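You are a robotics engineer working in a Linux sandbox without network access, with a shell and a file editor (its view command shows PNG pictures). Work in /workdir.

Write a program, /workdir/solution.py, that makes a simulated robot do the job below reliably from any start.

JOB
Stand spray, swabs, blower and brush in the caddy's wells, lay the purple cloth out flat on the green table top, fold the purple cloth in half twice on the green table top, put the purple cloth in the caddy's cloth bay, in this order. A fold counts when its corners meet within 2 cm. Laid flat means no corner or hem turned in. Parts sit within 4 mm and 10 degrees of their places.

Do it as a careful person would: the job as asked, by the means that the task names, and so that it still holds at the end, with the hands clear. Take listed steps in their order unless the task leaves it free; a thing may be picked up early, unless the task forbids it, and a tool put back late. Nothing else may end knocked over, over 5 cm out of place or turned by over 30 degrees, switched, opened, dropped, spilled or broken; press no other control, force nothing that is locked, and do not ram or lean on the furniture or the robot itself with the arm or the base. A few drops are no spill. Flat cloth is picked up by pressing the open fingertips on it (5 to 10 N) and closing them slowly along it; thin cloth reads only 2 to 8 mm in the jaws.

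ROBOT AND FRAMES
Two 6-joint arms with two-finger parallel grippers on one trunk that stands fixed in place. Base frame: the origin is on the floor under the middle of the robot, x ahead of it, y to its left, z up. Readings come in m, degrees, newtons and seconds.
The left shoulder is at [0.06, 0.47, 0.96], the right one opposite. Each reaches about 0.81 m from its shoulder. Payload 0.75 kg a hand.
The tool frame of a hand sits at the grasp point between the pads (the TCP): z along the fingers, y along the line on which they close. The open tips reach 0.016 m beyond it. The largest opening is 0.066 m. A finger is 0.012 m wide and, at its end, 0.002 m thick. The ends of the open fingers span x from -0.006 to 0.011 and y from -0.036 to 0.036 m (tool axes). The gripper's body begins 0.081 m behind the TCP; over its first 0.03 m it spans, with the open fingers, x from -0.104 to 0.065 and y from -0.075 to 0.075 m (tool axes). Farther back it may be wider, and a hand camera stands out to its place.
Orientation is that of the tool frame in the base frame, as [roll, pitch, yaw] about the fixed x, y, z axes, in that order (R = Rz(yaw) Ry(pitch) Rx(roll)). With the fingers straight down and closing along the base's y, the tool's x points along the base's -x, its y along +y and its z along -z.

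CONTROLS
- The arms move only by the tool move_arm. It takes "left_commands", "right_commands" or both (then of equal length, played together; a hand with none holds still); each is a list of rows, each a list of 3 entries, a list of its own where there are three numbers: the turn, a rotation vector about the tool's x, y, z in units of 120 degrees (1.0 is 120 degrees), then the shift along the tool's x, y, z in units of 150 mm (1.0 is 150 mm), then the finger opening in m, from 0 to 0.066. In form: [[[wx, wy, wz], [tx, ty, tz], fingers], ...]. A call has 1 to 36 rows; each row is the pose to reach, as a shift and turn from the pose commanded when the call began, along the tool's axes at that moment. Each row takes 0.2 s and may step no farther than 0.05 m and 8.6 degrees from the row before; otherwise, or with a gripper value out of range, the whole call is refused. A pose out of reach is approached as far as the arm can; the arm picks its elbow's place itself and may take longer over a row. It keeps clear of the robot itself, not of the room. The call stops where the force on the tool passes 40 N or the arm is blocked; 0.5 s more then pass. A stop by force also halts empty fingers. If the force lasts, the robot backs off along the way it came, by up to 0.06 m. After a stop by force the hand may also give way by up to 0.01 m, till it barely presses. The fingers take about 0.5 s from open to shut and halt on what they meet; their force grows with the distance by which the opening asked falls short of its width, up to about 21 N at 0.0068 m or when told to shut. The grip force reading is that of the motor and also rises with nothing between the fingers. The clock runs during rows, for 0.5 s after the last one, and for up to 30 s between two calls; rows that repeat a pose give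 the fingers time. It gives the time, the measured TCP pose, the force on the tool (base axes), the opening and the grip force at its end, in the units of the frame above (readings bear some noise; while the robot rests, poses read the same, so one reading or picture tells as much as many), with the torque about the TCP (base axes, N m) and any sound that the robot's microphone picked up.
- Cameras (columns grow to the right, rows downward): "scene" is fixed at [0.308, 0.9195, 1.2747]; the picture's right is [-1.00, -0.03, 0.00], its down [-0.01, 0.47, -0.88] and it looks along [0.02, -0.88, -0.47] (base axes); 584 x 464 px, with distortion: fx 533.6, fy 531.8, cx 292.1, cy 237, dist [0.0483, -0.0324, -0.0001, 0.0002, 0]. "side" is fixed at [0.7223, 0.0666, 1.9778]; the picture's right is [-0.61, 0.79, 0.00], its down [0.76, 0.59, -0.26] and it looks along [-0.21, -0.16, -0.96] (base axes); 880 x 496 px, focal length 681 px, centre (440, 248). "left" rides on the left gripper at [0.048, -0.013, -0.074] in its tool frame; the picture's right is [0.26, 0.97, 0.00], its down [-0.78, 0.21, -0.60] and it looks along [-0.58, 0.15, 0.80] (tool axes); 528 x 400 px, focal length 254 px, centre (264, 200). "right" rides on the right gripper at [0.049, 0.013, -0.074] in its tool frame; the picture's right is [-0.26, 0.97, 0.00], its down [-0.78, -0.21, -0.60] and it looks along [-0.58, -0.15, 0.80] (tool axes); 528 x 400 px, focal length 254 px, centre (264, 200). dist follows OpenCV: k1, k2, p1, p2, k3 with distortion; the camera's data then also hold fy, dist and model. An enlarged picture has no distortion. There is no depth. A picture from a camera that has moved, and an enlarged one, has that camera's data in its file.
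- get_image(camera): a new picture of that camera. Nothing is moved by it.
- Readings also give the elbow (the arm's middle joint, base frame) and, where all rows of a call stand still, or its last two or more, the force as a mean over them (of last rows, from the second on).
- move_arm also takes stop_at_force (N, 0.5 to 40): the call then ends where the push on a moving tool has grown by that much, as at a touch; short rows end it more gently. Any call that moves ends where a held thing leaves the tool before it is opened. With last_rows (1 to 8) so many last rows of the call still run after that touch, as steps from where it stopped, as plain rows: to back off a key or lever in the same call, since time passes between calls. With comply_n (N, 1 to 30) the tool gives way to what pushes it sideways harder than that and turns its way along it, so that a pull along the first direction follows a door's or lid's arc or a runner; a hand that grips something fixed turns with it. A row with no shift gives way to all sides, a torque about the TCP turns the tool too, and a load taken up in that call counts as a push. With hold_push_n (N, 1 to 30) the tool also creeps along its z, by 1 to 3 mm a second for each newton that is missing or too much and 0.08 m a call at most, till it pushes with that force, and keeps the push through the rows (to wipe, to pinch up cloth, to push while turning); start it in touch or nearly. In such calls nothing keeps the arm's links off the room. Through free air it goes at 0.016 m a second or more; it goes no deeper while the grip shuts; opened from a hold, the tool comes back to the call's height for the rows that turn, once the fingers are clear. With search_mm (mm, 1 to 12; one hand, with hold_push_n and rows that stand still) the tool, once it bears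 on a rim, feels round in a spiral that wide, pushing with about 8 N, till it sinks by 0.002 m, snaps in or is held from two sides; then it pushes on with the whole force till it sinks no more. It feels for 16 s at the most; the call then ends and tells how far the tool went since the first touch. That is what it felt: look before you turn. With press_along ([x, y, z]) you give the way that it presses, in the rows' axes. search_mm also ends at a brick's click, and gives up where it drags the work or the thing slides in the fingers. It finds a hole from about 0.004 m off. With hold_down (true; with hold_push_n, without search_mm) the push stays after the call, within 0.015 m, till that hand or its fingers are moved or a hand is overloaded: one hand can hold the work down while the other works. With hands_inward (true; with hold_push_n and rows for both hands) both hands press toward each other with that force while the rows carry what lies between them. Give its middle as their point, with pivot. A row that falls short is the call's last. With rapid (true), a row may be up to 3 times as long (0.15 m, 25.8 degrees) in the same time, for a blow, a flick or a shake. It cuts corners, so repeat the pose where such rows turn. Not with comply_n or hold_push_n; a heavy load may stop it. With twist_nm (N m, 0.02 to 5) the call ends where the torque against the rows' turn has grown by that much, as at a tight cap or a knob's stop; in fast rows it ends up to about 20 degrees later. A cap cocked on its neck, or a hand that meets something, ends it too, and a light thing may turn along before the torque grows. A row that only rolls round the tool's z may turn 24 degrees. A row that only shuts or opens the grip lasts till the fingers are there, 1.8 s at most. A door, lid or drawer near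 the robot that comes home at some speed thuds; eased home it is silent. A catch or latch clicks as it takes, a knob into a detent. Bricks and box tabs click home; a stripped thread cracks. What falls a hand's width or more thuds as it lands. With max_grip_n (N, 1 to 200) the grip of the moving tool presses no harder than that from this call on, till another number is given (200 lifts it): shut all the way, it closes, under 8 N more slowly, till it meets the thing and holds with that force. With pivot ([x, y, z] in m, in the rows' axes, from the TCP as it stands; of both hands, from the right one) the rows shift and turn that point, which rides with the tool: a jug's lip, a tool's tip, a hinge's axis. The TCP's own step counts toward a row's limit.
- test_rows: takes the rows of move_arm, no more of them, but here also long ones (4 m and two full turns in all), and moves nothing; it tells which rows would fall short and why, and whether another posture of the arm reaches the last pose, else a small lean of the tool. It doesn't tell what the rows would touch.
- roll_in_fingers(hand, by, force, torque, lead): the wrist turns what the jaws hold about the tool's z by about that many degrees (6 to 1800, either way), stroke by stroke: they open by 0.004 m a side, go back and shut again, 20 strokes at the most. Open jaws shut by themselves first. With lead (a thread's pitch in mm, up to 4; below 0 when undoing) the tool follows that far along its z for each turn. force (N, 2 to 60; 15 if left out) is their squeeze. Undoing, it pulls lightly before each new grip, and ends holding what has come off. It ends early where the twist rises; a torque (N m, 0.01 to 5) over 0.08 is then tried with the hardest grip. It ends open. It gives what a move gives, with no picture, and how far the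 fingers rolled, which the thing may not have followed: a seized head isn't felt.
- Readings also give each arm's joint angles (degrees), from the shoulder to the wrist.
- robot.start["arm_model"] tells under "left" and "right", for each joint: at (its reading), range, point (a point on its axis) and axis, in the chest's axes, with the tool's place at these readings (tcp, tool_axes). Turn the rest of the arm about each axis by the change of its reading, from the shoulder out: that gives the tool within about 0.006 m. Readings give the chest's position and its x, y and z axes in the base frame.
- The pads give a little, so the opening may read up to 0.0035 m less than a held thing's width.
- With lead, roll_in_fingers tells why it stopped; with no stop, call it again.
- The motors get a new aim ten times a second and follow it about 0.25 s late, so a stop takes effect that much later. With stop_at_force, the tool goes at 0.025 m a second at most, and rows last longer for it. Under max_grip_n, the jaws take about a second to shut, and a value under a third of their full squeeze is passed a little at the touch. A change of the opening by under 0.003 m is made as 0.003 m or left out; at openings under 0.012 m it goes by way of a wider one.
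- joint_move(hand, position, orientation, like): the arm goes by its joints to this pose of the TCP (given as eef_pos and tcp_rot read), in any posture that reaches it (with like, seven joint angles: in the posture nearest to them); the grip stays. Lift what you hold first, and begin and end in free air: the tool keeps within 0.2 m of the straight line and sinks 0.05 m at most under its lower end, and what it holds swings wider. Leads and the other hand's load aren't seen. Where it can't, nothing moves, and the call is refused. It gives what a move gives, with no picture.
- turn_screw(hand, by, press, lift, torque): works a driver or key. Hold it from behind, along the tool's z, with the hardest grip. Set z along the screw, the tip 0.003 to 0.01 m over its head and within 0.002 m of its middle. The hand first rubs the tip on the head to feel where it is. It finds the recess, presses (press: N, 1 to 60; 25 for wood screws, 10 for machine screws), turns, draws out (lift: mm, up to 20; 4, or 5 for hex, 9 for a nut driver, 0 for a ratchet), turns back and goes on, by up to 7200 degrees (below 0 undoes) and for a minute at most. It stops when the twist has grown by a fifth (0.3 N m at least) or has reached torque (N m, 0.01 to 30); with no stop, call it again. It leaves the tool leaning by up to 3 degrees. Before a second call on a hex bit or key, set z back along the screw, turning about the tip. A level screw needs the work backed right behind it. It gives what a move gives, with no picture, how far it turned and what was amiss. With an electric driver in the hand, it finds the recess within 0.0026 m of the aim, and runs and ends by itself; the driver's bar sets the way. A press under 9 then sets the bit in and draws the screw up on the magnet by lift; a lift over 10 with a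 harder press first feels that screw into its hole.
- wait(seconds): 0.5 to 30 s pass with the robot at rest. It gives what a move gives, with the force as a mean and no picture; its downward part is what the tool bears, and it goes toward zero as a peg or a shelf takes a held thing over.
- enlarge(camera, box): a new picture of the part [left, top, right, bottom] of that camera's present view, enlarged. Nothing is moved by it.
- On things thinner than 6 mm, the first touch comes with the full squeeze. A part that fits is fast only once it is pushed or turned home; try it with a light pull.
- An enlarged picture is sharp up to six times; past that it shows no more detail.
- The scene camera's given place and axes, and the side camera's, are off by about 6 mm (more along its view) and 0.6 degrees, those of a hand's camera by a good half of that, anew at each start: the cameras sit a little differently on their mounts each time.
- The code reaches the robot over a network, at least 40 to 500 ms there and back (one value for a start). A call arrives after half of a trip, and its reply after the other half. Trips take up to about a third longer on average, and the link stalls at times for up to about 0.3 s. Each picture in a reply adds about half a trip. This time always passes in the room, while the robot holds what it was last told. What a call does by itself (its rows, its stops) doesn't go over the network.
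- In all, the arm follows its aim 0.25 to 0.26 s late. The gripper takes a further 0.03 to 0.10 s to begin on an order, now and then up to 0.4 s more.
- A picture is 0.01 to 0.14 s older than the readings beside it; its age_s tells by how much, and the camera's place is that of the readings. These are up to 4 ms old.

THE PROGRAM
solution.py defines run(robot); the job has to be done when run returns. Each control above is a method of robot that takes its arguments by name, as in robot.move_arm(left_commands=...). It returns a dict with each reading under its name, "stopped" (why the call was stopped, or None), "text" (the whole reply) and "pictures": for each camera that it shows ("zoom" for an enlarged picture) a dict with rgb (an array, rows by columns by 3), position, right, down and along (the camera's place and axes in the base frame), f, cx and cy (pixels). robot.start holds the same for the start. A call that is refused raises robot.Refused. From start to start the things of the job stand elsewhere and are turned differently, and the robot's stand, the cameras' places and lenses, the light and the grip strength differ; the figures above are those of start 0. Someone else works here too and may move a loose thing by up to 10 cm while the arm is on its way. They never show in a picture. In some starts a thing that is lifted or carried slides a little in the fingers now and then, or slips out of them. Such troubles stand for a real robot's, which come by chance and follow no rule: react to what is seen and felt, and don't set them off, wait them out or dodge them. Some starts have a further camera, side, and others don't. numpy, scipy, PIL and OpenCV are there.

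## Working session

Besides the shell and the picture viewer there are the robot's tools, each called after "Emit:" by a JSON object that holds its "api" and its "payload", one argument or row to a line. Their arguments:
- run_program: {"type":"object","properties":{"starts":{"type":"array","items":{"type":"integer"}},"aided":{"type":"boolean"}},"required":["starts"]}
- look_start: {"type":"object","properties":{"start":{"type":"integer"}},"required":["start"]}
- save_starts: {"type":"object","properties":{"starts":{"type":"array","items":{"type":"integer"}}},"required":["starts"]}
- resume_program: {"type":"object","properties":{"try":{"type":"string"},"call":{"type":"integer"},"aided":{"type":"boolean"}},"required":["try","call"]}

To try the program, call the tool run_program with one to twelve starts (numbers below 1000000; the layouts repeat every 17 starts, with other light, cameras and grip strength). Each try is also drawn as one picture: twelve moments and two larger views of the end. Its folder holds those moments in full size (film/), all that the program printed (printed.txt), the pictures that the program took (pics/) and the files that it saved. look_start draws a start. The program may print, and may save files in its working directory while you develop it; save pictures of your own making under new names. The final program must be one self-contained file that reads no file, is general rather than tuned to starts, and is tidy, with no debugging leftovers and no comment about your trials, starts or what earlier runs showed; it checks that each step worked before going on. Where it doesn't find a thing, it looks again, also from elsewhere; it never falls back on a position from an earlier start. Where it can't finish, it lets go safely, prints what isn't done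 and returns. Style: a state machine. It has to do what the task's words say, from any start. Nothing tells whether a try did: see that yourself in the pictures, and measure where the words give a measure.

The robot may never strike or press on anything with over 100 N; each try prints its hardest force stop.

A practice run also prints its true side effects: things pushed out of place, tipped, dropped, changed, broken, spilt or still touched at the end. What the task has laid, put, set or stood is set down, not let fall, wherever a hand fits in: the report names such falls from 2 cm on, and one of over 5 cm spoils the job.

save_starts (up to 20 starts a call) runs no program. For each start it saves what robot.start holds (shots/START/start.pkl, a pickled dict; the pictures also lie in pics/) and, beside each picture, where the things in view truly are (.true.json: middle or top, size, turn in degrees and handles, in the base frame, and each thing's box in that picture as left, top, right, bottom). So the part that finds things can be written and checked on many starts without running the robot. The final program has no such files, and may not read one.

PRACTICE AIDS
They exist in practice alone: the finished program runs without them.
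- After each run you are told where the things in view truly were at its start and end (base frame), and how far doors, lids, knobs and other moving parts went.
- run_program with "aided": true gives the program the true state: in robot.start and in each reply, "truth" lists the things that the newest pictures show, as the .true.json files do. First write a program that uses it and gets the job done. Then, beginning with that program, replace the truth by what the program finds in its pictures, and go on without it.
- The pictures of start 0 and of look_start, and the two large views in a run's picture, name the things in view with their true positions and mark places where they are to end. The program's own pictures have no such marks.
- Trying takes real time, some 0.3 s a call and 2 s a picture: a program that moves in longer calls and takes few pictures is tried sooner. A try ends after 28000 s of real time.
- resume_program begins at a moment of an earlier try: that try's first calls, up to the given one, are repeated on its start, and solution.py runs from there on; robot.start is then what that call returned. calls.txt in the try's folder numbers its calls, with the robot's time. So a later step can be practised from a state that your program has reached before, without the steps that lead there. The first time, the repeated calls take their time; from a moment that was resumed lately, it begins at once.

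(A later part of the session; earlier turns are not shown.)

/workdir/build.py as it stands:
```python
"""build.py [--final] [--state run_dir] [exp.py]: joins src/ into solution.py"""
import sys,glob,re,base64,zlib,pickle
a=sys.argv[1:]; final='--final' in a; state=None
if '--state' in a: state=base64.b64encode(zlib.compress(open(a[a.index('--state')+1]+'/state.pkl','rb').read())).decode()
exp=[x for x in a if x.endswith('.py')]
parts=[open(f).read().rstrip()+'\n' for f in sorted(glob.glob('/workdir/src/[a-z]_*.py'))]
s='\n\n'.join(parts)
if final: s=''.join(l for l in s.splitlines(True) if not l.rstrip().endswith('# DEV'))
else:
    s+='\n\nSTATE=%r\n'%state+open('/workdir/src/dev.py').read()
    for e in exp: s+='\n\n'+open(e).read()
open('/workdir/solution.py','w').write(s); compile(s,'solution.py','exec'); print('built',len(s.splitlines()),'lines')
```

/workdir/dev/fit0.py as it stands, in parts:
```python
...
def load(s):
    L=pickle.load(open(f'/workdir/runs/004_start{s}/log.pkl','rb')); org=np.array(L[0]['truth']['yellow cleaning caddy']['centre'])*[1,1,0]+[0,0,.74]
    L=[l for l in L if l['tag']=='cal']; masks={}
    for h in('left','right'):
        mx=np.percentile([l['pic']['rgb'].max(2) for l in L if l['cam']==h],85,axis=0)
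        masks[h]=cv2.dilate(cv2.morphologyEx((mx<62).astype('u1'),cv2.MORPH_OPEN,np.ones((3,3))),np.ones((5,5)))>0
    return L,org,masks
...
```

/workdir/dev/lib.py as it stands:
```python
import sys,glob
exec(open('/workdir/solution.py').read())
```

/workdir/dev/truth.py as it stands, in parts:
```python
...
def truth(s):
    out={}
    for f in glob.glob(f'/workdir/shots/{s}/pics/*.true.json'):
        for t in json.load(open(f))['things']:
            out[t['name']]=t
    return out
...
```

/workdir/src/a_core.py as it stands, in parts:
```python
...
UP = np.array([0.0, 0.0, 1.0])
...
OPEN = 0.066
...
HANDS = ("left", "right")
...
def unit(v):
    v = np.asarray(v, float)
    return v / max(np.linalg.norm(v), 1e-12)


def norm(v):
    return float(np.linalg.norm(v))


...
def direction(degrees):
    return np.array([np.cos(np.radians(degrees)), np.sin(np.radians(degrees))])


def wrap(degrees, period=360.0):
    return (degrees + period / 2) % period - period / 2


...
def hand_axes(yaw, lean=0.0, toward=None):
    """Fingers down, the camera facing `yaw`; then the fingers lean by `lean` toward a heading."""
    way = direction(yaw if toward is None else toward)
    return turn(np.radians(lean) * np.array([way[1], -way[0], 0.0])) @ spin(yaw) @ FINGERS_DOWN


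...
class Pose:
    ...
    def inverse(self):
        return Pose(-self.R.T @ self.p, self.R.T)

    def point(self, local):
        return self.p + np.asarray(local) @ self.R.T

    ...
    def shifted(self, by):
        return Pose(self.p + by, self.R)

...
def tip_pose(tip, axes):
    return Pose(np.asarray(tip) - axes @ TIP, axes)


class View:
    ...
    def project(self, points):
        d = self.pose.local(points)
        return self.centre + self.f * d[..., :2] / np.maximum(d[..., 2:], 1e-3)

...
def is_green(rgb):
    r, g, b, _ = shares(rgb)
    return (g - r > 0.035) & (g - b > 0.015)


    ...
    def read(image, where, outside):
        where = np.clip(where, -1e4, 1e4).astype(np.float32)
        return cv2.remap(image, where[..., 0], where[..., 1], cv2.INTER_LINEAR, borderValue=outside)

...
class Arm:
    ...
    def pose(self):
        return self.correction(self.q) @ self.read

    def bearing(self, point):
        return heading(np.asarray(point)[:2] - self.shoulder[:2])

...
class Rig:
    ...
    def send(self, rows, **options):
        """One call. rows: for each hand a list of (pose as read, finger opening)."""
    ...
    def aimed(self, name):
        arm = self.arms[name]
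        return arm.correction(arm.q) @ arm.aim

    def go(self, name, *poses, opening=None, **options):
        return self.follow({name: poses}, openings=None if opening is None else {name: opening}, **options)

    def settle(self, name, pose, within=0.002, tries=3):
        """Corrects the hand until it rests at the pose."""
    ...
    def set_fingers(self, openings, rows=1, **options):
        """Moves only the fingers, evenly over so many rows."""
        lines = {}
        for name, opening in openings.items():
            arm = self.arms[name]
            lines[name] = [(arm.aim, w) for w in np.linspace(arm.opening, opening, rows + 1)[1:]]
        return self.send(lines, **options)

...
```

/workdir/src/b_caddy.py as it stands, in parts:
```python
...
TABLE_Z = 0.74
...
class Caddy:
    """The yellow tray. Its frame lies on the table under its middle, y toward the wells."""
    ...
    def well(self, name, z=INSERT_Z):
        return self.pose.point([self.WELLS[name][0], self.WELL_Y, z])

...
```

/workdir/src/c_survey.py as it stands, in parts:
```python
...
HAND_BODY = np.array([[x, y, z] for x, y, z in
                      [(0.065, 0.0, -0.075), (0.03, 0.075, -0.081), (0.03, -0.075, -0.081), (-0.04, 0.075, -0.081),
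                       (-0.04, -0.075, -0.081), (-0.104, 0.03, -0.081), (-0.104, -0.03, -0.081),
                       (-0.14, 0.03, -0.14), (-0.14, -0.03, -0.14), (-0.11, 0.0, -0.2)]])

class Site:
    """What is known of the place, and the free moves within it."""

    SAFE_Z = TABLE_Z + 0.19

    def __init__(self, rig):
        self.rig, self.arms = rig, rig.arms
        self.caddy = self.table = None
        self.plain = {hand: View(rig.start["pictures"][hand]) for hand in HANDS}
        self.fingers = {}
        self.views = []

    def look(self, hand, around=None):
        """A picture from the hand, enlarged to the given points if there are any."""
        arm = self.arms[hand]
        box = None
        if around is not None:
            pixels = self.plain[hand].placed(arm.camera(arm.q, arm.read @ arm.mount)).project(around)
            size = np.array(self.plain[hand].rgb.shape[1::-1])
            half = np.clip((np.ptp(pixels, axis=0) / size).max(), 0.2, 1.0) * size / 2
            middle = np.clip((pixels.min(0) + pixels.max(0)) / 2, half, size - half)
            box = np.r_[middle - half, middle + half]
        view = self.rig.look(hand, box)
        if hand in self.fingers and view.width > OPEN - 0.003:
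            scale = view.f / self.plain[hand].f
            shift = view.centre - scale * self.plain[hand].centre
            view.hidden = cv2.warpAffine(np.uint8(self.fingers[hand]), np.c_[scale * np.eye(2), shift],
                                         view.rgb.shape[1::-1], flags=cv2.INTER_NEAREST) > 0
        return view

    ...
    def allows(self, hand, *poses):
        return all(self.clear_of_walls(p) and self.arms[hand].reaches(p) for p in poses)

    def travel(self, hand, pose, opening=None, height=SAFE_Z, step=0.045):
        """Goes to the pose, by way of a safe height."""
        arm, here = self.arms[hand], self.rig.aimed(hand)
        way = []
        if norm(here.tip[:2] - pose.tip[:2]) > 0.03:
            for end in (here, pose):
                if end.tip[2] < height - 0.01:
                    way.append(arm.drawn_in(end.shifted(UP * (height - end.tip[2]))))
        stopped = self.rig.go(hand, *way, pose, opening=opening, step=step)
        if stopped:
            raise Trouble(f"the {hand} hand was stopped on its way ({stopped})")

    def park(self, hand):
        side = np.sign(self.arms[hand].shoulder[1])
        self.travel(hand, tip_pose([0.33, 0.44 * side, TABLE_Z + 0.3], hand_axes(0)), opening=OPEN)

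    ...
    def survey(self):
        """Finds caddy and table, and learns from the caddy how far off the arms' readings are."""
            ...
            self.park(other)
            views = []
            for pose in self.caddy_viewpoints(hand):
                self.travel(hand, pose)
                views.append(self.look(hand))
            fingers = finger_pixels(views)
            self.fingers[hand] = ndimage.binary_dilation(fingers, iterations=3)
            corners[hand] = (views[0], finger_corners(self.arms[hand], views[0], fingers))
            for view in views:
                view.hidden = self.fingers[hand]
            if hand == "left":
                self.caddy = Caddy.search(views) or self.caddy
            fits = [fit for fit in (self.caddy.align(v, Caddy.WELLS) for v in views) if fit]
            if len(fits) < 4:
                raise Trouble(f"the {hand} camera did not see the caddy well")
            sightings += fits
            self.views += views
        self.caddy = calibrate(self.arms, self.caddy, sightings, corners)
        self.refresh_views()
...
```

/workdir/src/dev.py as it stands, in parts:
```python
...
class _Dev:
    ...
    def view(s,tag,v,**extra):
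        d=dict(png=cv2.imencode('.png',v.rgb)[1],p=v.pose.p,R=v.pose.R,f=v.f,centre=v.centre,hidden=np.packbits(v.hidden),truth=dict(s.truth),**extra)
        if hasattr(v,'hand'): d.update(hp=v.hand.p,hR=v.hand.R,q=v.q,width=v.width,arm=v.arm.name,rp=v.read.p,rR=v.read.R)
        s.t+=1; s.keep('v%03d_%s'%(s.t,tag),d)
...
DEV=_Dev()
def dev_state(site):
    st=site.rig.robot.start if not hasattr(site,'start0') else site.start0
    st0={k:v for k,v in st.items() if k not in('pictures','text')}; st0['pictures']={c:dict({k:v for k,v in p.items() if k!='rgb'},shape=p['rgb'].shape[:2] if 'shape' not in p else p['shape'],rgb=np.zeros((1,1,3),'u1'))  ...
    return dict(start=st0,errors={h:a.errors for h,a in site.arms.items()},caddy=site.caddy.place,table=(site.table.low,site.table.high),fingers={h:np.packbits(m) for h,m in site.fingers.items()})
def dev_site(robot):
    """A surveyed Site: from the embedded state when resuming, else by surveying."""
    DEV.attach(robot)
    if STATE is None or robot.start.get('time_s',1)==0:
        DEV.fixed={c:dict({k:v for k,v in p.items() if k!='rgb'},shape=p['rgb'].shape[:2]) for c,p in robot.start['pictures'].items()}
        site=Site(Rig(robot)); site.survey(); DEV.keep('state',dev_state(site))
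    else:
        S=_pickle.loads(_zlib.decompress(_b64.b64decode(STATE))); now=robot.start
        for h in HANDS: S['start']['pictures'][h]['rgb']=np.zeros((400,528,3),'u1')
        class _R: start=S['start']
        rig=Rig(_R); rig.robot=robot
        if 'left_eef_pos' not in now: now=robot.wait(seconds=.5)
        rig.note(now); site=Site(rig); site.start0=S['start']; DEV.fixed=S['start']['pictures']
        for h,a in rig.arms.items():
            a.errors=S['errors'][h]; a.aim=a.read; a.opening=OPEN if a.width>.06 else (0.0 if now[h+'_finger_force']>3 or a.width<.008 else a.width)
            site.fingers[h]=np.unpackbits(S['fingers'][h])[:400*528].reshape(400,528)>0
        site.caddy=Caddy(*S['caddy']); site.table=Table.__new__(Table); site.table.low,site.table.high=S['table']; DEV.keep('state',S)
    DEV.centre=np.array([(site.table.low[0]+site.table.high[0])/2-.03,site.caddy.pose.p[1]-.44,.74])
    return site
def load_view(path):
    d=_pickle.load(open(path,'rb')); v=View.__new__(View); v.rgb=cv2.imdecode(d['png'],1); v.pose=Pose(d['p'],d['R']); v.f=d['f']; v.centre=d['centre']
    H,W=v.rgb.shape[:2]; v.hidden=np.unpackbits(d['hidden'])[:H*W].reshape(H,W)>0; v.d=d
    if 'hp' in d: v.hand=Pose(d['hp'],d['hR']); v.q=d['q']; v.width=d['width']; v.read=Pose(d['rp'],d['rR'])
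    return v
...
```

View /workdir/dev/m.png

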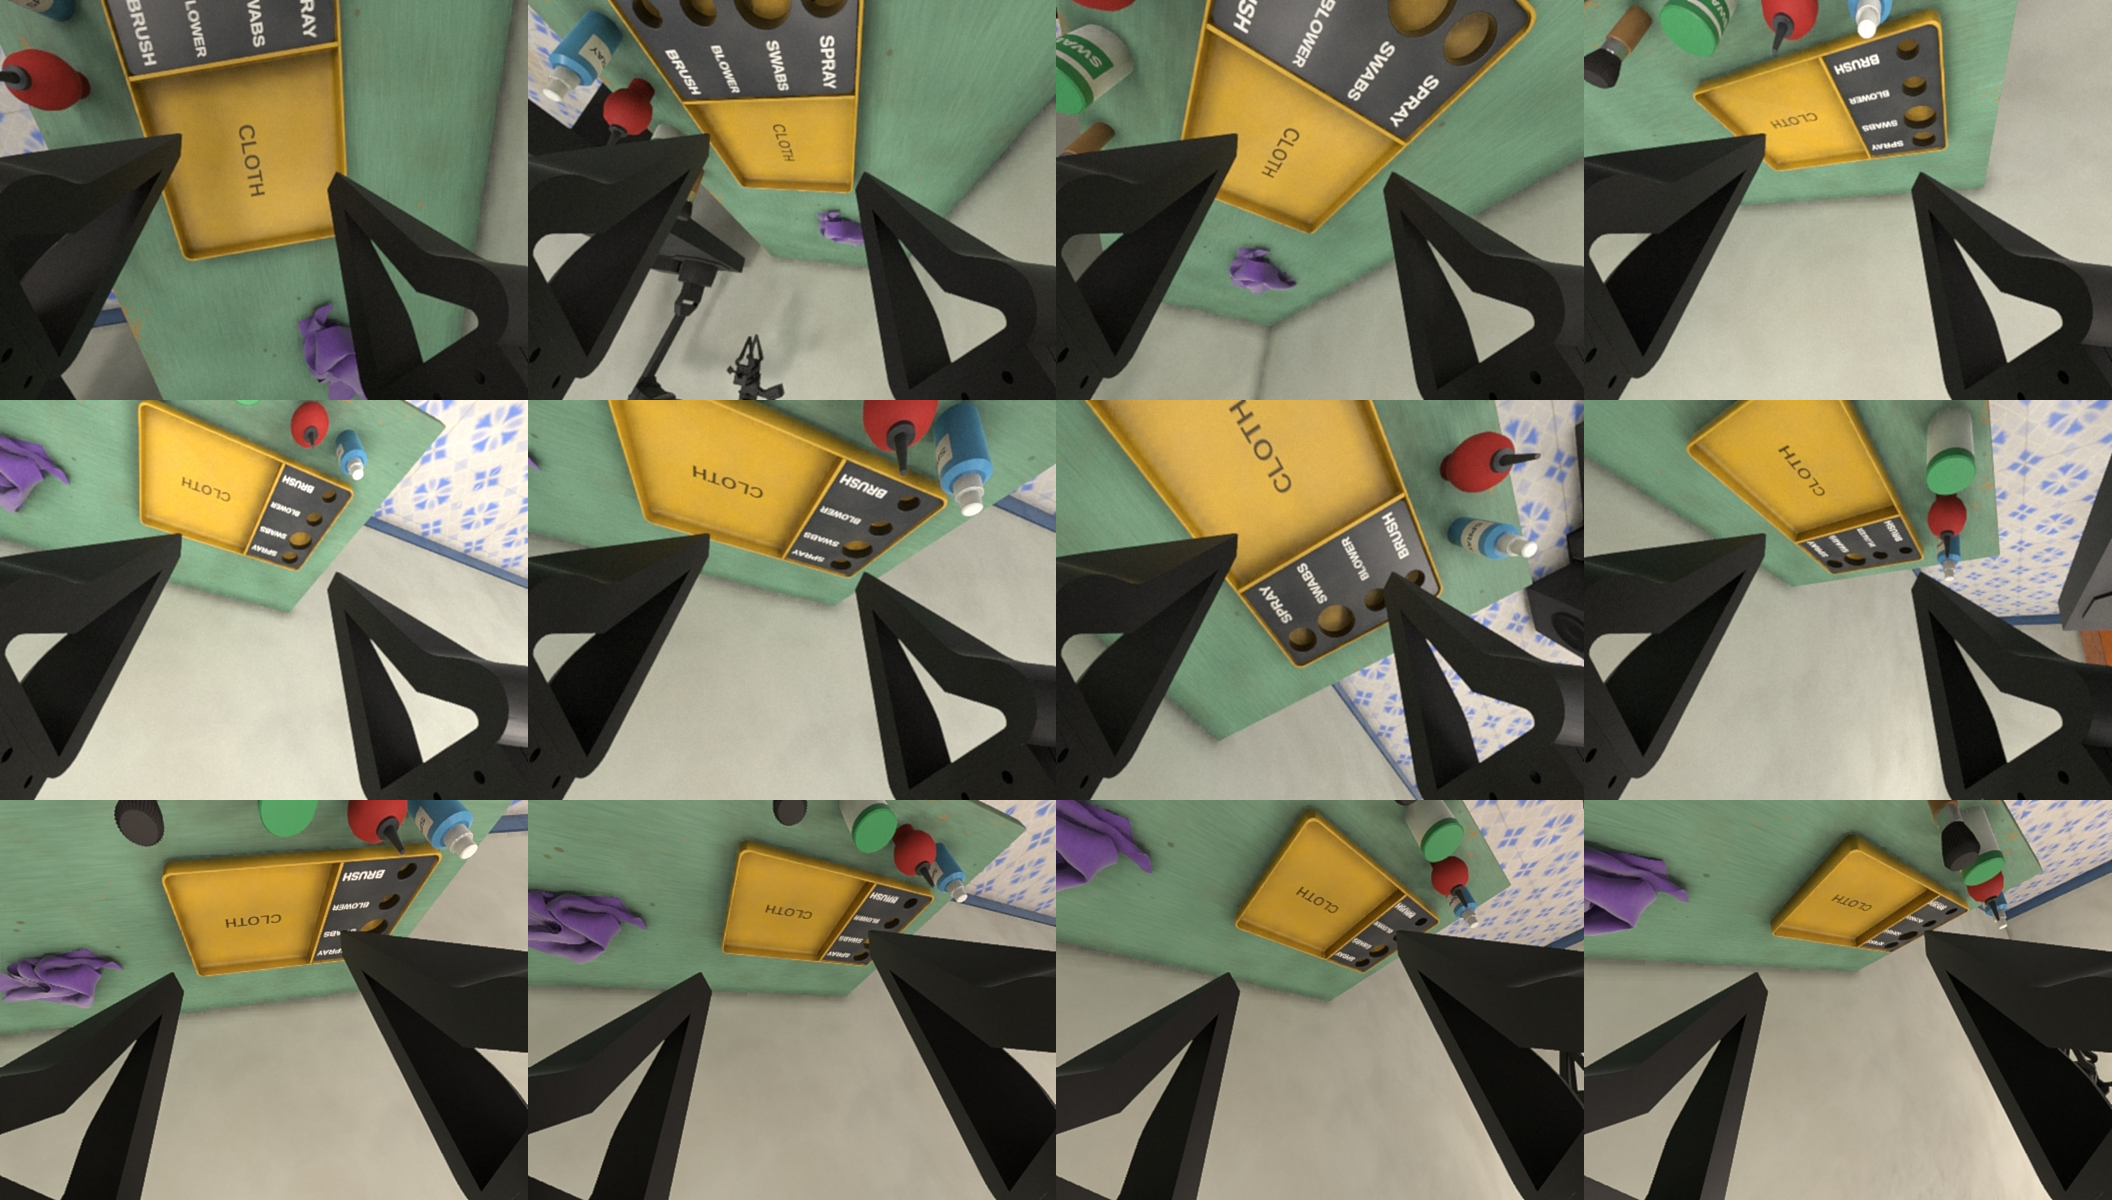

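```bash
cd /workdir; cat dev/prof.py | head -50; python3 - <<'E'
import sys; sys.path.insert(0,'/workdir')
exec(open('/workdir/dev/lib.py').read())
import json
T=json.load(open('/workdir/shots/3/pics/'+[f for f in __import__('os').listdir('/workdir/shots/3/pics') if 'scene.true' in f][0]))
out=[]
for run,s in (('007_start3',3),('006_start7',7),('006_start8',8)):
    vs=[load_view(f) for f in sorted(glob.glob(f'/workdir/runs/{run}/v*survey.pkl'))]
    T={t['name']:t for f in glob.glob(f'/workdir/shots/{s}/pics/*.true.json') for t in json.load(open(f))['things']}
    row=[]
    for n in ['blue spray bottle','white swab pot','red dust blower','dusting brush']:
        p=np.array(T[n]['centre']); best=[]
        for v in vs:
            q=v.project(np.array([p-[0,0,.055],p+[0,0,.055]])); 
            if (q>15).all() and (q<[513,385]).all() and not v.hidden[int(q[0,1]),int(q[0,0])] and not v.hidden[int(q[1,1]),int(q[1,0])]: best.append((norm(q[0]-q[1]),v,q.mean(0)))
        best.sort(key=lambda b:-b[0]); print(run,n,len(best))
        for k in range(2):
            if len(best)>k: row.append(cv2.resize(cv2.getRectSubPix(best[k][1].rgb,(130,130),tuple(map(float,best[k][2]))),None,fx=1.8,fy=1.8,interpolation=cv2.INTER_CUBIC))
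            else: row.append(np.zeros((234,234,3),'u1'))
    out.append(np.hstack(row))
cv2.imwrite('/workdir/dev/m.png',np.vstack(out)[...,::-1])
E
```

```text
import pickle,cv2,numpy as np
rows=[]
for s in (6,14):
    L=pickle.load(open(f'runs/004_start{s}/log.pkl','rb'))
    ims=[]
    for l in L[3:7]:
        p=l['pic']; c=np.array(l['truth'][l['tag']]['centre'])
        a=np.array(p['position'])-c; a[2]=0; a/=np.linalg.norm(a); t=np.array([-a[1],a[0],0])
        u,z=np.meshgrid(np.arange(-0.045,0.045,0.00025),np.arange(0.875,0.72,-0.00025))
        P=c*[1,1,0]+u[...,None]*t+z[...,None]*np.array([0,0,1.]); d=P-p['position']; w=d@p['along']
        im=cv2.remap(p['rgb'][...,::-1],(p['cx']-.5+p['f']*(d@p['right'])/w).astype('f'),(p['cy']-.5+p['f']*(d@p['down'])/w).astype('f'),cv2.INTER_CUBIC)
        im=np.clip(im*1.3,0,255).astype('u1')
        for k in range(0,620,40): cv2.line(im,(0,k+20),(12,k+20),(0,255,255),1)
        for k in range(20,360,40): cv2.line(im,(k,0),(k,10),(0,255,255),1)
        ims.append(im)
    rows.append(np.hstack(ims))
cv2.imwrite('dev/m2.png',np.vstack(rows[:1]))
007_start3 blue spray bottle 8
007_start3 white swab pot 3
007_start3 red dust blower 8
007_start3 dusting brush 0
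006_start7 blue spray bottle 1
006_start7 white swab pot 3
006_start7 red dust blower 1
006_start7 dusting brush 2
006_start8 blue spray bottle 7
006_start8 white swab pot 5
006_start8 red dust blower 2
006_start8 dusting brush 2
```

View /workdir/dev/m.png

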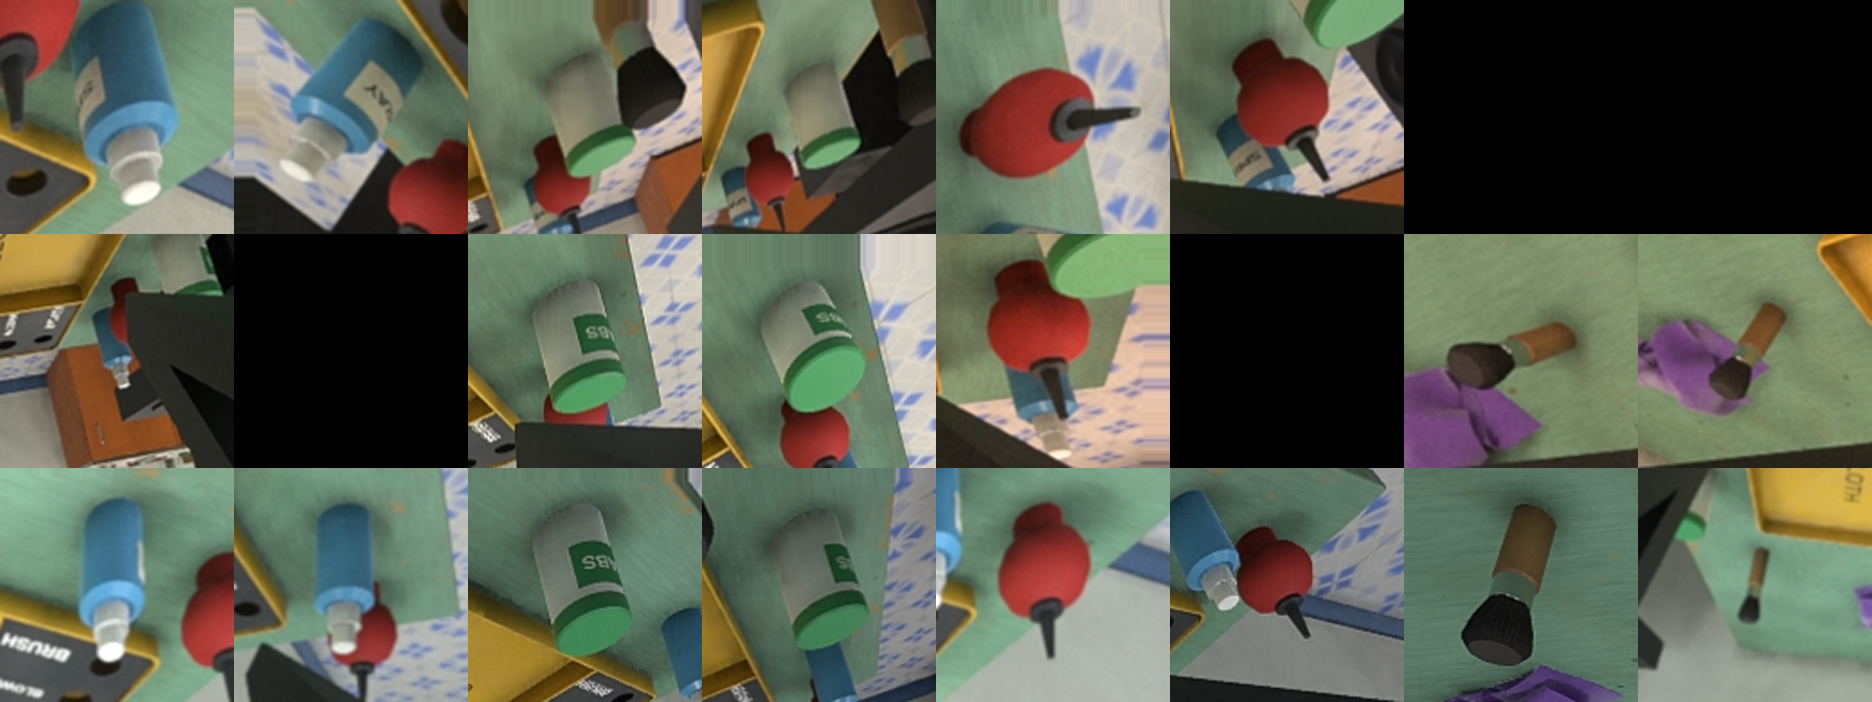

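```bash
cd /workdir; cat > src/b_things.py <<'E'
# ------------------------------------------------------------------ the four things

TABLE_TINT = np.array([0.29, 0.40, 0.31])
# red and green share, and brightness beside the table's, once the picture is balanced on the table
PAINTS = {"table": (0.29, 0.40, 0.9), "blue": (0.16, 0.35, 0.8), "red": (0.68, 0.17, 0.5),
          "green": (0.21, 0.50, 0.8), "brown": (0.48, 0.33, 0.6), "white": (0.34, 0.345, 1.0),
          "dark": (0.34, 0.33, 0.25), "yellow": (0.51, 0.39, 1.0), "purple": (0.33, 0.21, 0.8)}


def paint_maps(view):
    """For each paint, how far every pixel of the view is of that paint (0 to 1)."""
    f = cv2.GaussianBlur(view.rgb.astype(np.float32), (0, 0), 0.7) * view.balance + 2
    total = f.sum(2)
    green = is_green(view.rgb)
    light = np.log(total / (np.median(total[green]) if green.mean() > 0.02 else 380))
    red, green = f[..., 0] / total, f[..., 1] / total
    misses = np.array([((red - r) ** 2 + (green - g) ** 2) / 0.03 ** 2 + ((light - np.log(v)) / 0.4) ** 2
                       for r, g, v in PAINTS.values()], np.float32)
    odds = np.exp(0.5 * np.maximum(misses.min(0) - misses, -30))
    return dict(zip(PAINTS, odds / odds.sum(0)))


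class Shape:
    """A body of revolution. Its rings run from the foot up: height and radius in mm, and the paints above."""

    def __init__(self, rings, key, grip_z, grip_n):
        self.key, self.grip_z, self.grip_n = key, grip_z, grip_n
        self.z, self.r = np.array([ring[:2] for ring in rings], float).T / 1000
        self.paints = [ring[2].split() for ring in rings[:-1]]
        self.height = self.z[-1]
        self.levels = np.linspace(0, self.height, 16)
        self.radii = np.array([max(self.radius(z + np.linspace(-0.004, 0.004, 9))) for z in self.levels])

    def radius(self, z):
        return np.interp(z, self.z[1:-1], self.r[1:-1], left=0, right=0)


SHAPES = {
    "spray": Shape([(0, 0, "blue"), (0, 17, "blue"), (14, 17, "blue white dark"), (52, 17, "blue"), (67, 17, "blue"),
                    (73, 10.5, "blue"), (73.1, 9, "white"), (85, 9, "white"), (85.1, 6.5, "white"),
                    (100, 6.5, "white"), (100, 0, "")], "blue", 0.052, 200),
    "swabs": Shape([(0, 0, "white"), (0, 22.3, "white"), (16, 22.3, "white green"), (62, 22.3, "green"),
                    (62.1, 23, "green"), (74, 23, "green"), (74, 0, "")], "green", 0.05, 200),
    "blower": Shape([(0, 0, "red"), (0, 14, "red"), (20, 14, "red"), (27, 19, "red"), (35, 23, "red"),
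                     (45, 24.5, "red"), (55, 23, "red"), (65, 18, "red"), (73, 9, "dark"), (77, 9, "dark"),
                     (77.1, 4.5, "dark"), (108, 2, "dark"), (108, 0, "")], "red", 0.045, 200),
    "brush": Shape([(0, 0, "brown"), (0, 11, "brown"), (54, 11, ""), (54.1, 9.5, ""), (72, 9.5, "dark"),
                    (99, 14.5, "dark"), (106, 10, "dark"), (106, 0, "")], "brown", 0.044, 200),
}


def axis_pose(foot, axis):
    """A frame at a thing's foot with z along its axis."""
    axis = unit(axis)
    side = unit(np.cross(np.eye(3)[np.argmin(abs(axis))], axis))
    return Pose(foot, np.c_[side, np.cross(axis, side), axis])


class Thing:
    """One of the four things, at a place."""

    def __init__(self, name, foot, axis=UP):
        self.name, self.shape = name, SHAPES[name]
        self.foot, self.axis = np.array(foot, float), unit(axis)
        self.pose = axis_pose(self.foot, self.axis)

    def moved(self, motion):
        return Thing(self.name, motion.point(self.foot), motion.R @ self.axis)

    def along(self, z):
        return self.foot + np.multiply.outer(z, self.axis)

    @property
    def tilt(self):
        return float(np.degrees(np.arccos(np.clip(self.axis[2], -1, 1))))

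    def gap(self, points):
        """The least distance from the points to its surface."""
        local = self.pose.local(points)
        out = np.hypot(local[:, :1], local[:, 1:2]) - self.shape.radii
        over = np.maximum(abs(local[:, 2:] - self.shape.levels) - 0.004, 0)
        return float(np.where(over > 0, np.hypot(np.maximum(out, 0), over), out).min())

    def skin(self):
        ring = np.c_[direction(np.arange(0, 360, 30)).T, np.zeros(12)]
        local = self.shape.radii[::3, None, None] * ring + self.shape.levels[::3, None, None] * UP
        return self.pose.point(local.reshape(-1, 3))
E
python3 - <<'E'
import re
p='/workdir/src/c_survey.py'; s=open(p).read()
s=s.replace('''class Site:
    """What is known''','''def hand_skin(opening):
    """Points all over the fingers and the lower side of a gripper, tool frame."""
    back = np.linspace(0, 0.097, 9)
    fingers = [np.c_[x, side * y, 0.016 - back] for side in (-1, 1)
               for x in (-0.006 - 0.15 * back, 0.011 + 0.15 * back)
               for y in (opening / 2 + 0 * back, opening / 2 + 0.003 + 0.36 * back)]
    rail = [(x, y, -0.081) for x in np.linspace(-0.04, 0.03, 5) for y in np.linspace(-0.075, 0.075, 11)]
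    bracket = [(x, y, -0.081) for x in np.linspace(-0.104, -0.055, 4) for y in np.linspace(-0.03, 0.03, 5)]
    camera = [(x, y, -0.068) for x in (0.04, 0.055, 0.068) for y in np.linspace(-0.036, 0.036, 5)]
    return np.concatenate(fingers + [rail, bracket, camera, HAND_BODY])


class Site:
    """What is known''')
s=s.replace('''        self.views = []

''','''        self.views = []
        self.things = {}
        self.balance = {hand: np.ones(3, np.float32) for hand in HANDS}

''',1)
s=s.replace('''        view = self.rig.look(hand, box)
''','''        view = self.rig.look(hand, box)
        view.balance = self.balance[hand]
''')
s=s.replace('''    def travel(self''','''    def room(self, points, but=None):
        """How far the points keep from the caddy and from the things."""
        local = self.caddy.pose.local(points)
        tray = np.linalg.norm(np.maximum(abs(local) - [*Caddy.HALF, Caddy.RIM_Z], 0), axis=1).min()
        return min([tray] + [thing.gap(points) for name, thing in self.things.items() if name != but])

    def travel(self''')
s=s.replace('''            for view in views:
                view.hidden = self.fingers[hand]
''','''            green = np.median(np.concatenate([view.rgb[is_green(view.rgb)] for view in views]), axis=0)
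            self.balance[hand] = np.float32(TABLE_TINT * green.sum() / green)
            for view in views:
                view.hidden, view.balance = self.fingers[hand], self.balance[hand]
''')
open(p,'w').write(s)
p='/workdir/src/dev.py'; s=open(p).read()
s=s.replace("fingers={h:np.packbits(m) for h,m in site.fingers.items()})","fingers={h:np.packbits(m) for h,m in site.fingers.items()},balance=site.balance)")
s=s.replace("site.caddy=Caddy(*S['caddy']);","site.balance=S.get('balance',site.balance); site.caddy=Caddy(*S['caddy']);")
s=s.replace("rp=v.read.p,rR=v.read.R)","rp=v.read.p,rR=v.read.R,balance=getattr(v,'balance',None))")
s=s.replace("    if 'hp' in d:","    v.balance=d.get('balance')\n    if 'hp' in d:")
open(p,'w').write(s)
E
cat > exp/i1.py <<'E'
TN={'spray':'blue spray bottle','swabs':'white swab pot','blower':'red dust blower','brush':'dusting brush'}
class Spy:
    def __init__(s,r): s.r=r; s.start=r.start; s.Refused=r.Refused
    def __getattr__(s,n):
        f=getattr(s.r,n)
        def g(**k):
            o=f(**k)
            if isinstance(o,dict):
                for t in o.get('truth',[]) or []: DEV.truth[t['name']]=dict(t,at=o.get('time_s'))
                if o.get('stopped') or 'thud' in str(o.get('sound','')): print('   !!',n,o.get('stopped'),o.get('sound'))
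            return o
        return g
def true_thing(site,n):
    t=DEV.truth[TN[n]]; return Thing(n,DEV.mine(site,np.array(t['centre'])-[0,0,SHAPES[n].height/2]))
def shot(site,tag,**k):
    v=site.look('left'); DEV.view(tag,v,caddy=site.caddy.place,**k); return v
def run(robot):
    robot=Spy(robot); site=dev_site(robot); rig=site.rig; arm=site.arms['left']; site.park('right')
    for y in (.38,.2,.03):
        for lean in (-25,-15,0,10,20):
            p=tip_pose([site.table.low[0]+.06,y,TABLE_Z+.28],hand_axes(-10,lean))
            if site.allows('left',p): break
        site.travel('left',p); shot(site,'over')
    for n in SHAPES:
        for m in SHAPES: site.things[m]=true_thing(site,m)
        th=site.things[n]; sh=th.shape; g=th.along(sh.grip_z); w=min(OPEN,2*sh.r.max()+.024); opts=[]
        seat=Thing(n,site.caddy.well(n,Caddy.FLOOR_Z))
        for lean in (0,10,20,30,40):
            for yaw in arm.bearing(g)+np.arange(-90,91,15):
                R=hand_axes(yaw,lean); P=Pose(g-R@[.002,0,0],R)
                room=min(site.room(P.shifted(UP*h).point(hand_skin(w)),but=n) for h in (0,.03,.06))
                if room>.005: opts.append(((lean/20)**2+(wrap(yaw-arm.bearing(g))/60)**2+(max(.025-room,0)/.008)**2,yaw,lean,P,room))
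        for cost,yaw,lean,P,room in sorted(opts,key=lambda o:o[0]):
            R=hand_axes(-10,lean); Q=Pose(seat.along(sh.grip_z)-R@[.002,0,0],R)
            if site.allows('left',P,P.shifted(UP*.09),Q,Q.shifted(UP*.09)): break
        print(n,'yaw %.0f lean %.0f room %.3f'%(yaw,lean,room),DEV.truth[TN[n]])
        site.travel('left',P.shifted(UP*.09),opening=OPEN); shot(site,n+'_hover')
        rig.go('left',P,opening=w,step=.03); rig.settle('left',P); shot(site,n+'_around')
        rig.set_fingers({'left':0}); print('  grip',arm.width,arm.squeeze); shot(site,n+'_shut'); held=th.moved(arm.pose.inverse())
        rig.go('left',P.shifted(UP*.12),step=.025); print('  up',arm.width,arm.squeeze)
        rig.go('left',Q.shifted(UP*.12),Q.shifted(UP*.03),step=.03)
        Q=Q.shifted(seat.foot-Q.point(held.foot*[1,0,1]))
        rig.settle('left',Q.shifted(UP*.028),within=.001); v=shot(site,n+'_above'); print('  above',arm.width,arm.pose.p-Q.p,DEV.truth[TN[n]],arm.force)
        o=dict(hold_push_n=3,press_along=(-UP@arm.aim.R).tolist())
        r=rig.send({'left':[(arm.aim,0)]*12},**o); print('  down',arm.pose.p-Q.p,arm.force,r['time_s'])
        if arm.pose.p[2]-Q.p[2]>.006:
            r=rig.send({'left':[(arm.aim,0)]*3},search_mm=5,**dict(o,hold_push_n=5)); print('  search',arm.pose.p-Q.p,arm.force,r['time_s'],r['text'][:600])
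        shot(site,n+'_down'); print('  ',DEV.truth[TN[n]])
        rig.set_fingers({'left':arm.width+.014}); print('  opened',arm.pose.p-Q.p)
        rig.go('left',rig.aimed('left').shifted(UP*.11),step=.025); arm.aim=arm.read; shot(site,n+'_left'); print('  ',DEV.truth[TN[n]],seat.foot)
E
python3 build.py exp/i1.py
```

```text
built 1105 lines
```

Emit:
{"api": "run_program", "payload": {
  "starts": [8,12,4],
  "aided": true
}}

```text
start 8: the program ran to its end; ended at 214 s after 119 calls; force stops 0; side effects: none; picture: runs/023_start8/film.png
truly, at the start (base frame, m): blue spray bottle middle [0.382, 0.226, 0.79], turned 176.0 degrees; white swab pot middle [0.383, 0.048, 0.777], turned -91.0 degrees; red dust blower middle [0.388, 0.308, 0.794], turned 49.0 degrees; dusting brush middle [0.436, -0.126, 0.793], turned -31.0 degrees; purple cloth middle [0.645, -0.292, 0.754], its own corners [[0.637, -0.18, 0.741], [0.604, -0.265, 0.741], [0.595, -0.412, 0.741], [0.7, -0.298, 0.742]], 27% lying open; green table top top [0.586, -0.158, 0.74], turned 90.0 degrees; caddy's cloth bay top [0.55, 0.076, 0.744], turned -90.0 degrees; yellow cleaning caddy middle [0.55, 0.14, 0.753], turned -90.0 degrees
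truly, at the end (base frame, m): blue spray bottle middle [0.624, 0.273, 0.794], turned -137.0 degrees; white swab pot middle [0.575, 0.274, 0.781], turned -56.0 degrees; red dust blower middle [0.519, 0.272, 0.798], turned 63.0 degrees; dusting brush middle [0.468, 0.273, 0.797], turned 12.0 degrees; purple cloth middle [0.645, -0.292, 0.754], its own corners [[0.637, -0.18, 0.741], [0.604, -0.265, 0.741], [0.595, -0.412, 0.741], [0.7, -0.298, 0.742]], 27% lying open; green table top top [0.586, -0.158, 0.74], turned 90.0 degrees; caddy's cloth bay top [0.548, 0.073, 0.744], turned -90.0 degrees; yellow cleaning caddy middle [0.548, 0.138, 0.753], turned -90.0 degrees
]
left_ft_torque: [-0.07, -0.16, 0.0]
left_gripper_width: 0.0429
left_finger_force: 33.4
left_joint angles: [21.2, 43.5, 0.0, 76.7, 4.3, 61.5, 15.1]
left_elbow: [0.293, 0.38, 1.1371]
right_eef_pos: [0.3347, -0.4387, 1.0546]
right_tcp_rot: [179.9, 0.8, -179.8]
right_ft_force: [-0.1, -0.6, -0.6]
right_mean force: [-0.09, -0.1, 0.12]
right_ft_torque: [0.0, -0.03, 0.01]
right_gripper_width: 0.066
right_finger_force: 0.0
right_joint angles: [6.5
   {'name': 'red dust blower', 'centre': [0.519, 0.273, 0.798], 'size': [0.049, 0.047, 0.108], 'yaw': 63.0, 'tilt': 1, 'foot_top_z': [0.744, 0.853], 'at': None}
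  opened [ 0.0003 -0.0023  0.0004]
   {'name': 'red dust blower', 'centre': [0.518, 0.272, 0.798], 'size': [0.049, 0.047, 0.108], 'yaw': 63.0, 'tilt': 0, 'foot_top_z': [0.744, 0.852], 'at': None} [0.5241 0.2705 0.744 ]
brush yaw -58 lean 40 room 0.039 {'name': 'dusting brush', 'centre': [0.436, -0.126, 0.793], 'size': [0.029, 0.028, 0.106], 'yaw': -31.0, 'tilt': 0, 'foot_top_z': [0.74, 0.846], 'at': None}
  grip 0.0201 32.9
  up 0.0201 33.0
  above 0.0201 [ 0.0003 -0.0005  0.0284] {'name': 'dusting brush', 'centre': [0.472, 0.273, 0.825], 'size': [0.029, 0.028, 0.106], 'yaw': 17.0, 'tilt': 1, 'foot_top_z': [0.772, 0.878], 'at': None} [ 3.1 -0.3  1.7]
  down [-0.0003 -0.0009  0.018 ] [ 1.6 -0.4  4. ] 196.6
   !! move_arm stopped in row 3 (left hand): it sank and bears again, or is held from two sides; the commanded pose is now the measured one None
  search [-0.0082 -0.0004  0.0037] [-0.3  0.4  1.4] 209.5 time_s: 209.5
left_eef_pos: [0.4763, 0.2927, 0.7885]
left_tcp_rot: [-177.2, 40.0, 179.2]
left_ft_force: [-0.3, 0.4, 1.4]
left_mean force: [-0.81, 0.2, 7.61]
left_ft_torque: [-0.07, 0.25, -0.04]
left_gripper_width: 0.0203
left_finger_force: 33.1
left_joint angles: [29.9, 26.2, 0.0, 124.5, -116.7, 17.6, 140.5]
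left_elbow: [0.2208, 0.3769, 1.2029]
right_eef_pos: [0.3347, -0.4387, 1.0546]
right_tcp_rot: [179.9, 0.8, -179.8]
right_ft_force: [-0.4, -0.5, -0.1]
right_mean force: [0.07, -0.01, -0.04]
right_ft_torque: [-0.01, 0.02, 0.04]
right_gripper_width: 0.066
right_finger_force: 0.0
right_joint an
   {'name': 'dusting brush', 'centre': [0.46, 0.273, 0.801], 'size': [0.029, 0.028, 0.106], 'yaw': 20.0, 'tilt': 12, 'foot_top_z': [0.745, 0.856], 'at': None}
  opened [-0.0078 -0.0004  0.0041]
   {'name': 'dusting brush', 'centre': [0.468, 0.273, 0.797], 'size': [0.029, 0.028, 0.106], 'yaw': 12.0, 'tilt': 0, 'foot_top_z': [0.744, 0.85], 'at': None} [0.4742 0.2709 0.744 ]

start 12: the program ran to its end; ended at 267 s after 124 calls; force stops 3, the hardest at 58 N; side effects: cc swabs on the floor; picture: runs/023_start12/film.png
truly, at the start (base frame, m): blue spray bottle middle [0.259, 0.268, 0.79], turned -91.0 degrees; white swab pot middle [0.282, 0.407, 0.777], turned -134.0 degrees; red dust blower middle [0.296, 0.2, 0.794], turned 79.0 degrees; dusting brush middle [0.423, -0.036, 0.793], turned 76.0 degrees; purple cloth middle [0.48, -0.183, 0.756], its own corners [[0.473, -0.072, 0.741], [0.448, -0.149, 0.741], [0.43, -0.322, 0.745], [0.561, -0.164, 0.741]], 24% lying open; green table top top [0.486, -0.108, 0.74], turned 90.0 degrees; caddy's cloth bay top [0.45, 0.126, 0.744], turned -90.0 degrees; yellow cleaning caddy middle [0.45, 0.19, 0.753], turned -90.0 degrees
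truly, at the end (base frame, m): blue spray bottle middle [0.519, 0.328, 0.794], turned -78.0 degrees; white swab pot middle [0.39, 0.276, 0.023], turned 60.0 degrees; red dust blower middle [0.408, 0.326, 0.799], turned 80.0 degrees; dusting brush middle [0.476, -0.04, 0.752], turned -43.0 degrees; purple cloth middle [0.48, -0.183, 0.756], its own corners [[0.473, -0.072, 0.741], [0.448, -0.149, 0.741], [0.43, -0.322, 0.745], [0.561, -0.164, 0.741]], 24% lying open; green table top top [0.486, -0.108, 0.74], turned 90.0 degrees; caddy's cloth bay top [0.444, 0.128, 0.744], turned -90.0 degrees; yellow cleaning caddy middle [0.444, 0.193, 0.753], turned -90.0 degrees
]
left_ft_torque: [-0.12, -0.14, 0.02]
left_gripper_width: 0.0452
left_finger_force: 32.8
left_joint angles: [23.6, 25.9, 0.0, 110.5, -1.8, 44.7, 13.0]
left_elbow: [0.2292, 0.396, 1.2039]
right_eef_pos: [0.3311, -0.44, 1.0535]
right_tcp_rot: [179.4, -0.2, -178.5]
right_ft_force: [-0.2, 0.2, 0.1]
right_mean force: [-0.01, 0.07, -0.05]
right_ft_torque: [0.02, 0.02, -0.01]
right_gripper_width: 0.066
right_finger_force: 0.0
right_joint angles: [5
   {'name': 'red dust blower', 'centre': [0.413, 0.319, 0.798], 'size': [0.049, 0.047, 0.108], 'yaw': 88.0, 'tilt': 2, 'foot_top_z': [0.744, 0.853], 'at': None}
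  opened [-0.0077 -0.0069  0.0001]
   {'name': 'red dust blower', 'centre': [0.412, 0.319, 0.798], 'size': [0.049, 0.047, 0.108], 'yaw': 88.0, 'tilt': 0, 'foot_top_z': [0.744, 0.852], 'at': None} [0.4239 0.3249 0.744 ]
brush yaw -53 lean 20 room 0.027 {'name': 'dusting brush', 'centre': [0.423, -0.036, 0.793], 'size': [0.029, 0.028, 0.106], 'yaw': 76.0, 'tilt': 0, 'foot_top_z': [0.74, 0.846], 'at': None}
  grip 0.0 25.9
  up 0.0 25.7
  above 0.0 [-0.0019  0.0017  0.0253] {'name': 'dusting brush', 'centre': [0.417, -0.003, 0.769], 'size': [0.029, 0.028, 0.106], 'yaw': 28.0, 'tilt': 69, 'foot_top_z': [0.731, 0.807], 'at': None} [-2.   1.1 -2.3]
  down [ 0.0019 -0.0002  0.0159] [-2.  -0.6  3.1] 238.6
   !! move_arm stopped in row 3 (left hand): it sank and bears again, or is held from two sides; the commanded pose is now the measured one None
  search [ 0.0048 -0.0055 -0.0249] [-0.8 -0.2  0.3] 257.7 time_s: 257.7
left_eef_pos: [0.3816, 0.319, 0.763]
left_tcp_rot: [179.0, 20.2, 169.3]
left_ft_force: [-0.8, -0.2, 0.3]
left_mean force: [-1.57, -0.07, 6.87]
left_ft_torque: [0.1, 0.03, 0.05]
left_gripper_width: 0.0
left_finger_force: 25.8
left_joint angles: [29.2, 20.3, 0.0, 133.9, -46.6, 9.9, 63.6]
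left_elbow: [0.2, 0.392, 1.221]
right_eef_pos: [0.3311, -0.4401, 1.0535]
right_tcp_rot: [179.4, -0.2, -178.5]
right_ft_force: [-1.2, 0.5, 0.5]
right_mean force: [-0.03, 0.03, -0.01]
right_ft_torque: [-0.04, 0.03, 0.0]
right_gripper_width: 0.066
right_finger_force: 0.1
right_joint angles: [5.9, -16.
   {'name': 'dusting brush', 'centre': [0.424, -0.007, 0.768], 'size': [0.029, 0.028, 0.106], 'yaw': 40.0, 'tilt': 70, 'foot_top_z': [0.733, 0.802], 'at': None}
  opened [ 0.0047 -0.0052 -0.0249]
   {'name': 'dusting brush', 'centre': [0.477, -0.041, 0.753], 'size': [0.029, 0.028, 0.106], 'yaw': -42.0, 'tilt': 88, 'foot_top_z': [0.732, 0.774], 'at': None} [0.374  0.3249 0.744 ]

start 4: the program ran to its end; ended at 208 s after 121 calls; force stops 0; side effects: none; picture: runs/023_start4/film.png
truly, at the start (base frame, m): blue spray bottle middle [0.47, 0.416, 0.79], turned 52.0 degrees; white swab pot middle [0.353, 0.114, 0.777], turned -90.0 degrees; red dust blower middle [0.34, -0.086, 0.794], turned 46.0 degrees; dusting brush middle [0.345, 0.265, 0.793], turned 165.0 degrees; purple cloth middle [0.505, -0.21, 0.756], its own corners [[0.49, -0.1, 0.741], [0.473, -0.185, 0.74], [0.472, -0.333, 0.741], [0.578, -0.176, 0.741]], 21% lying open; green table top top [0.536, -0.108, 0.74], turned 90.0 degrees; caddy's cloth bay top [0.5, 0.126, 0.744], turned -90.0 degrees; yellow cleaning caddy middle [0.5, 0.19, 0.753], turned -90.0 degrees
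truly, at the end (base frame, m): blue spray bottle middle [0.577, 0.325, 0.794], turned 47.0 degrees; white swab pot middle [0.527, 0.327, 0.781], turned -79.0 degrees; red dust blower middle [0.472, 0.327, 0.798], turned 97.0 degrees; dusting brush middle [0.434, 0.33, 0.815], turned -170.0 degrees; purple cloth middle [0.505, -0.21, 0.756], its own corners [[0.49, -0.1, 0.741], [0.473, -0.185, 0.74], [0.472, -0.333, 0.741], [0.578, -0.176, 0.741]], 21% lying open; green table top top [0.536, -0.108, 0.74], turned 90.0 degrees; caddy's cloth bay top [0.496, 0.128, 0.744], turned -91.0 degrees; yellow cleaning caddy middle [0.497, 0.192, 0.753], turned -91.0 degrees
 169.1
left_eef_pos: [0.4658, 0.3113, 0.7874]
left_tcp_rot: [178.9, 11.6, 167.5]
left_ft_force: [0.4, -0.9, 4.4]
left_mean force: [-0.32, 0.58, 7.48]
left_ft_torque: [0.11, 0.12, 0.01]
left_gripper_width: 0.0437
left_finger_force: 30.4
left_joint angles: [22.8, 27.1, 0.0, 109.2, -5.8, 32.6, 14.9]
left_elbow: [0.2349, 0.3971, 1.2]
right_eef_pos: [0.3222, -0.4389, 1.0551]
right_tcp_rot: [175.5, -3.4, 176.0]
right_ft_force: [0.3, -0.1, -0.1]
right_mean force: [-0.06, 0.01, 0.02]
right_ft_torque: [-0.02, 0.03, -0.02]
right_gripper_width: 0.066
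right_finger_force: 0.2
right_joint angles: [3.
   {'name': 'red dust blower', 'centre': [0.466, 0.316, 0.798], 'size': [0.049, 0.047, 0.108], 'yaw': 99.0, 'tilt': 3, 'foot_top_z': [0.743, 0.854], 'at': None}
  opened [-0.0055 -0.0084 -0.0009]
   {'name': 'red dust blower', 'centre': [0.468, 0.315, 0.798], 'size': [0.049, 0.047, 0.108], 'yaw': 99.0, 'tilt': 0, 'foot_top_z': [0.744, 0.852], 'at': None} [0.4673 0.3308 0.744 ]
brush yaw -34 lean 0 room 0.024 {'name': 'dusting brush', 'centre': [0.345, 0.265, 0.793], 'size': [0.029, 0.028, 0.106], 'yaw': 165.0, 'tilt': 0, 'foot_top_z': [0.74, 0.846], 'at': None}
  grip 0.0203 31.1
  up 0.0203 31.1
  above 0.0203 [-0.0023  0.0002  0.026 ] {'name': 'dusting brush', 'centre': [0.421, 0.324, 0.823], 'size': [0.029, 0.028, 0.106], 'yaw': -171.0, 'tilt': 1, 'foot_top_z': [0.77, 0.876], 'at': None} [-2.5  0.7  1.5]
  down [-0.0003 -0.0002  0.0175] [-2.8  1.   9.1] 191.0
  search [0.0077 0.0069 0.0167] [-7.4  3.4  8.1] 203.9 time_s: 203.9
left_eef_pos: [0.4279, 0.3285, 0.8022]
left_tcp_rot: [179.1, 0.7, 167.4]
left_ft_force: [-7.4, 3.4, 8.1]
left_mean force: [-0.71, -0.43, 8.04]
left_ft_torque: [0.0, -0.05, 0.08]
left_gripper_width: 0.0198
left_finger_force: 30.5
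left_joint angles: [21.5, 24.0, 0.0, 110.0, -1.3, 45.6, 9.8]
left_elbow: [0.224, 0.405, 1.2099]
right_eef_pos: [0.3222, -0.4389, 1.0551]
right_tcp_rot: [175.5, -3.4, 176.0]
right_ft_force: [-0.3, -0.4, -0.6]
right_mean force: [0.01, -0.02, 0.0]
right_ft_torque: [0.0, 0.02, -0.02]
right_gripper_width: 0.066
right_finger_force: 0.1
right_joint angles: [3.1,
   {'name': 'dusting brush', 'centre': [0.431, 0.33, 0.815], 'size': [0.029, 0.028, 0.106], 'yaw': -170.0, 'tilt': 3, 'foot_top_z': [0.761, 0.869], 'at': None}
  opened [0.0093 0.0052 0.0163]
   {'name': 'dusting brush', 'centre': [0.434, 0.33, 0.815], 'size': [0.029, 0.028, 0.106], 'yaw': -170.0, 'tilt': 0, 'foot_top_z': [0.762, 0.868], 'at': None} [0.4174 0.3301 0.744 ]
```

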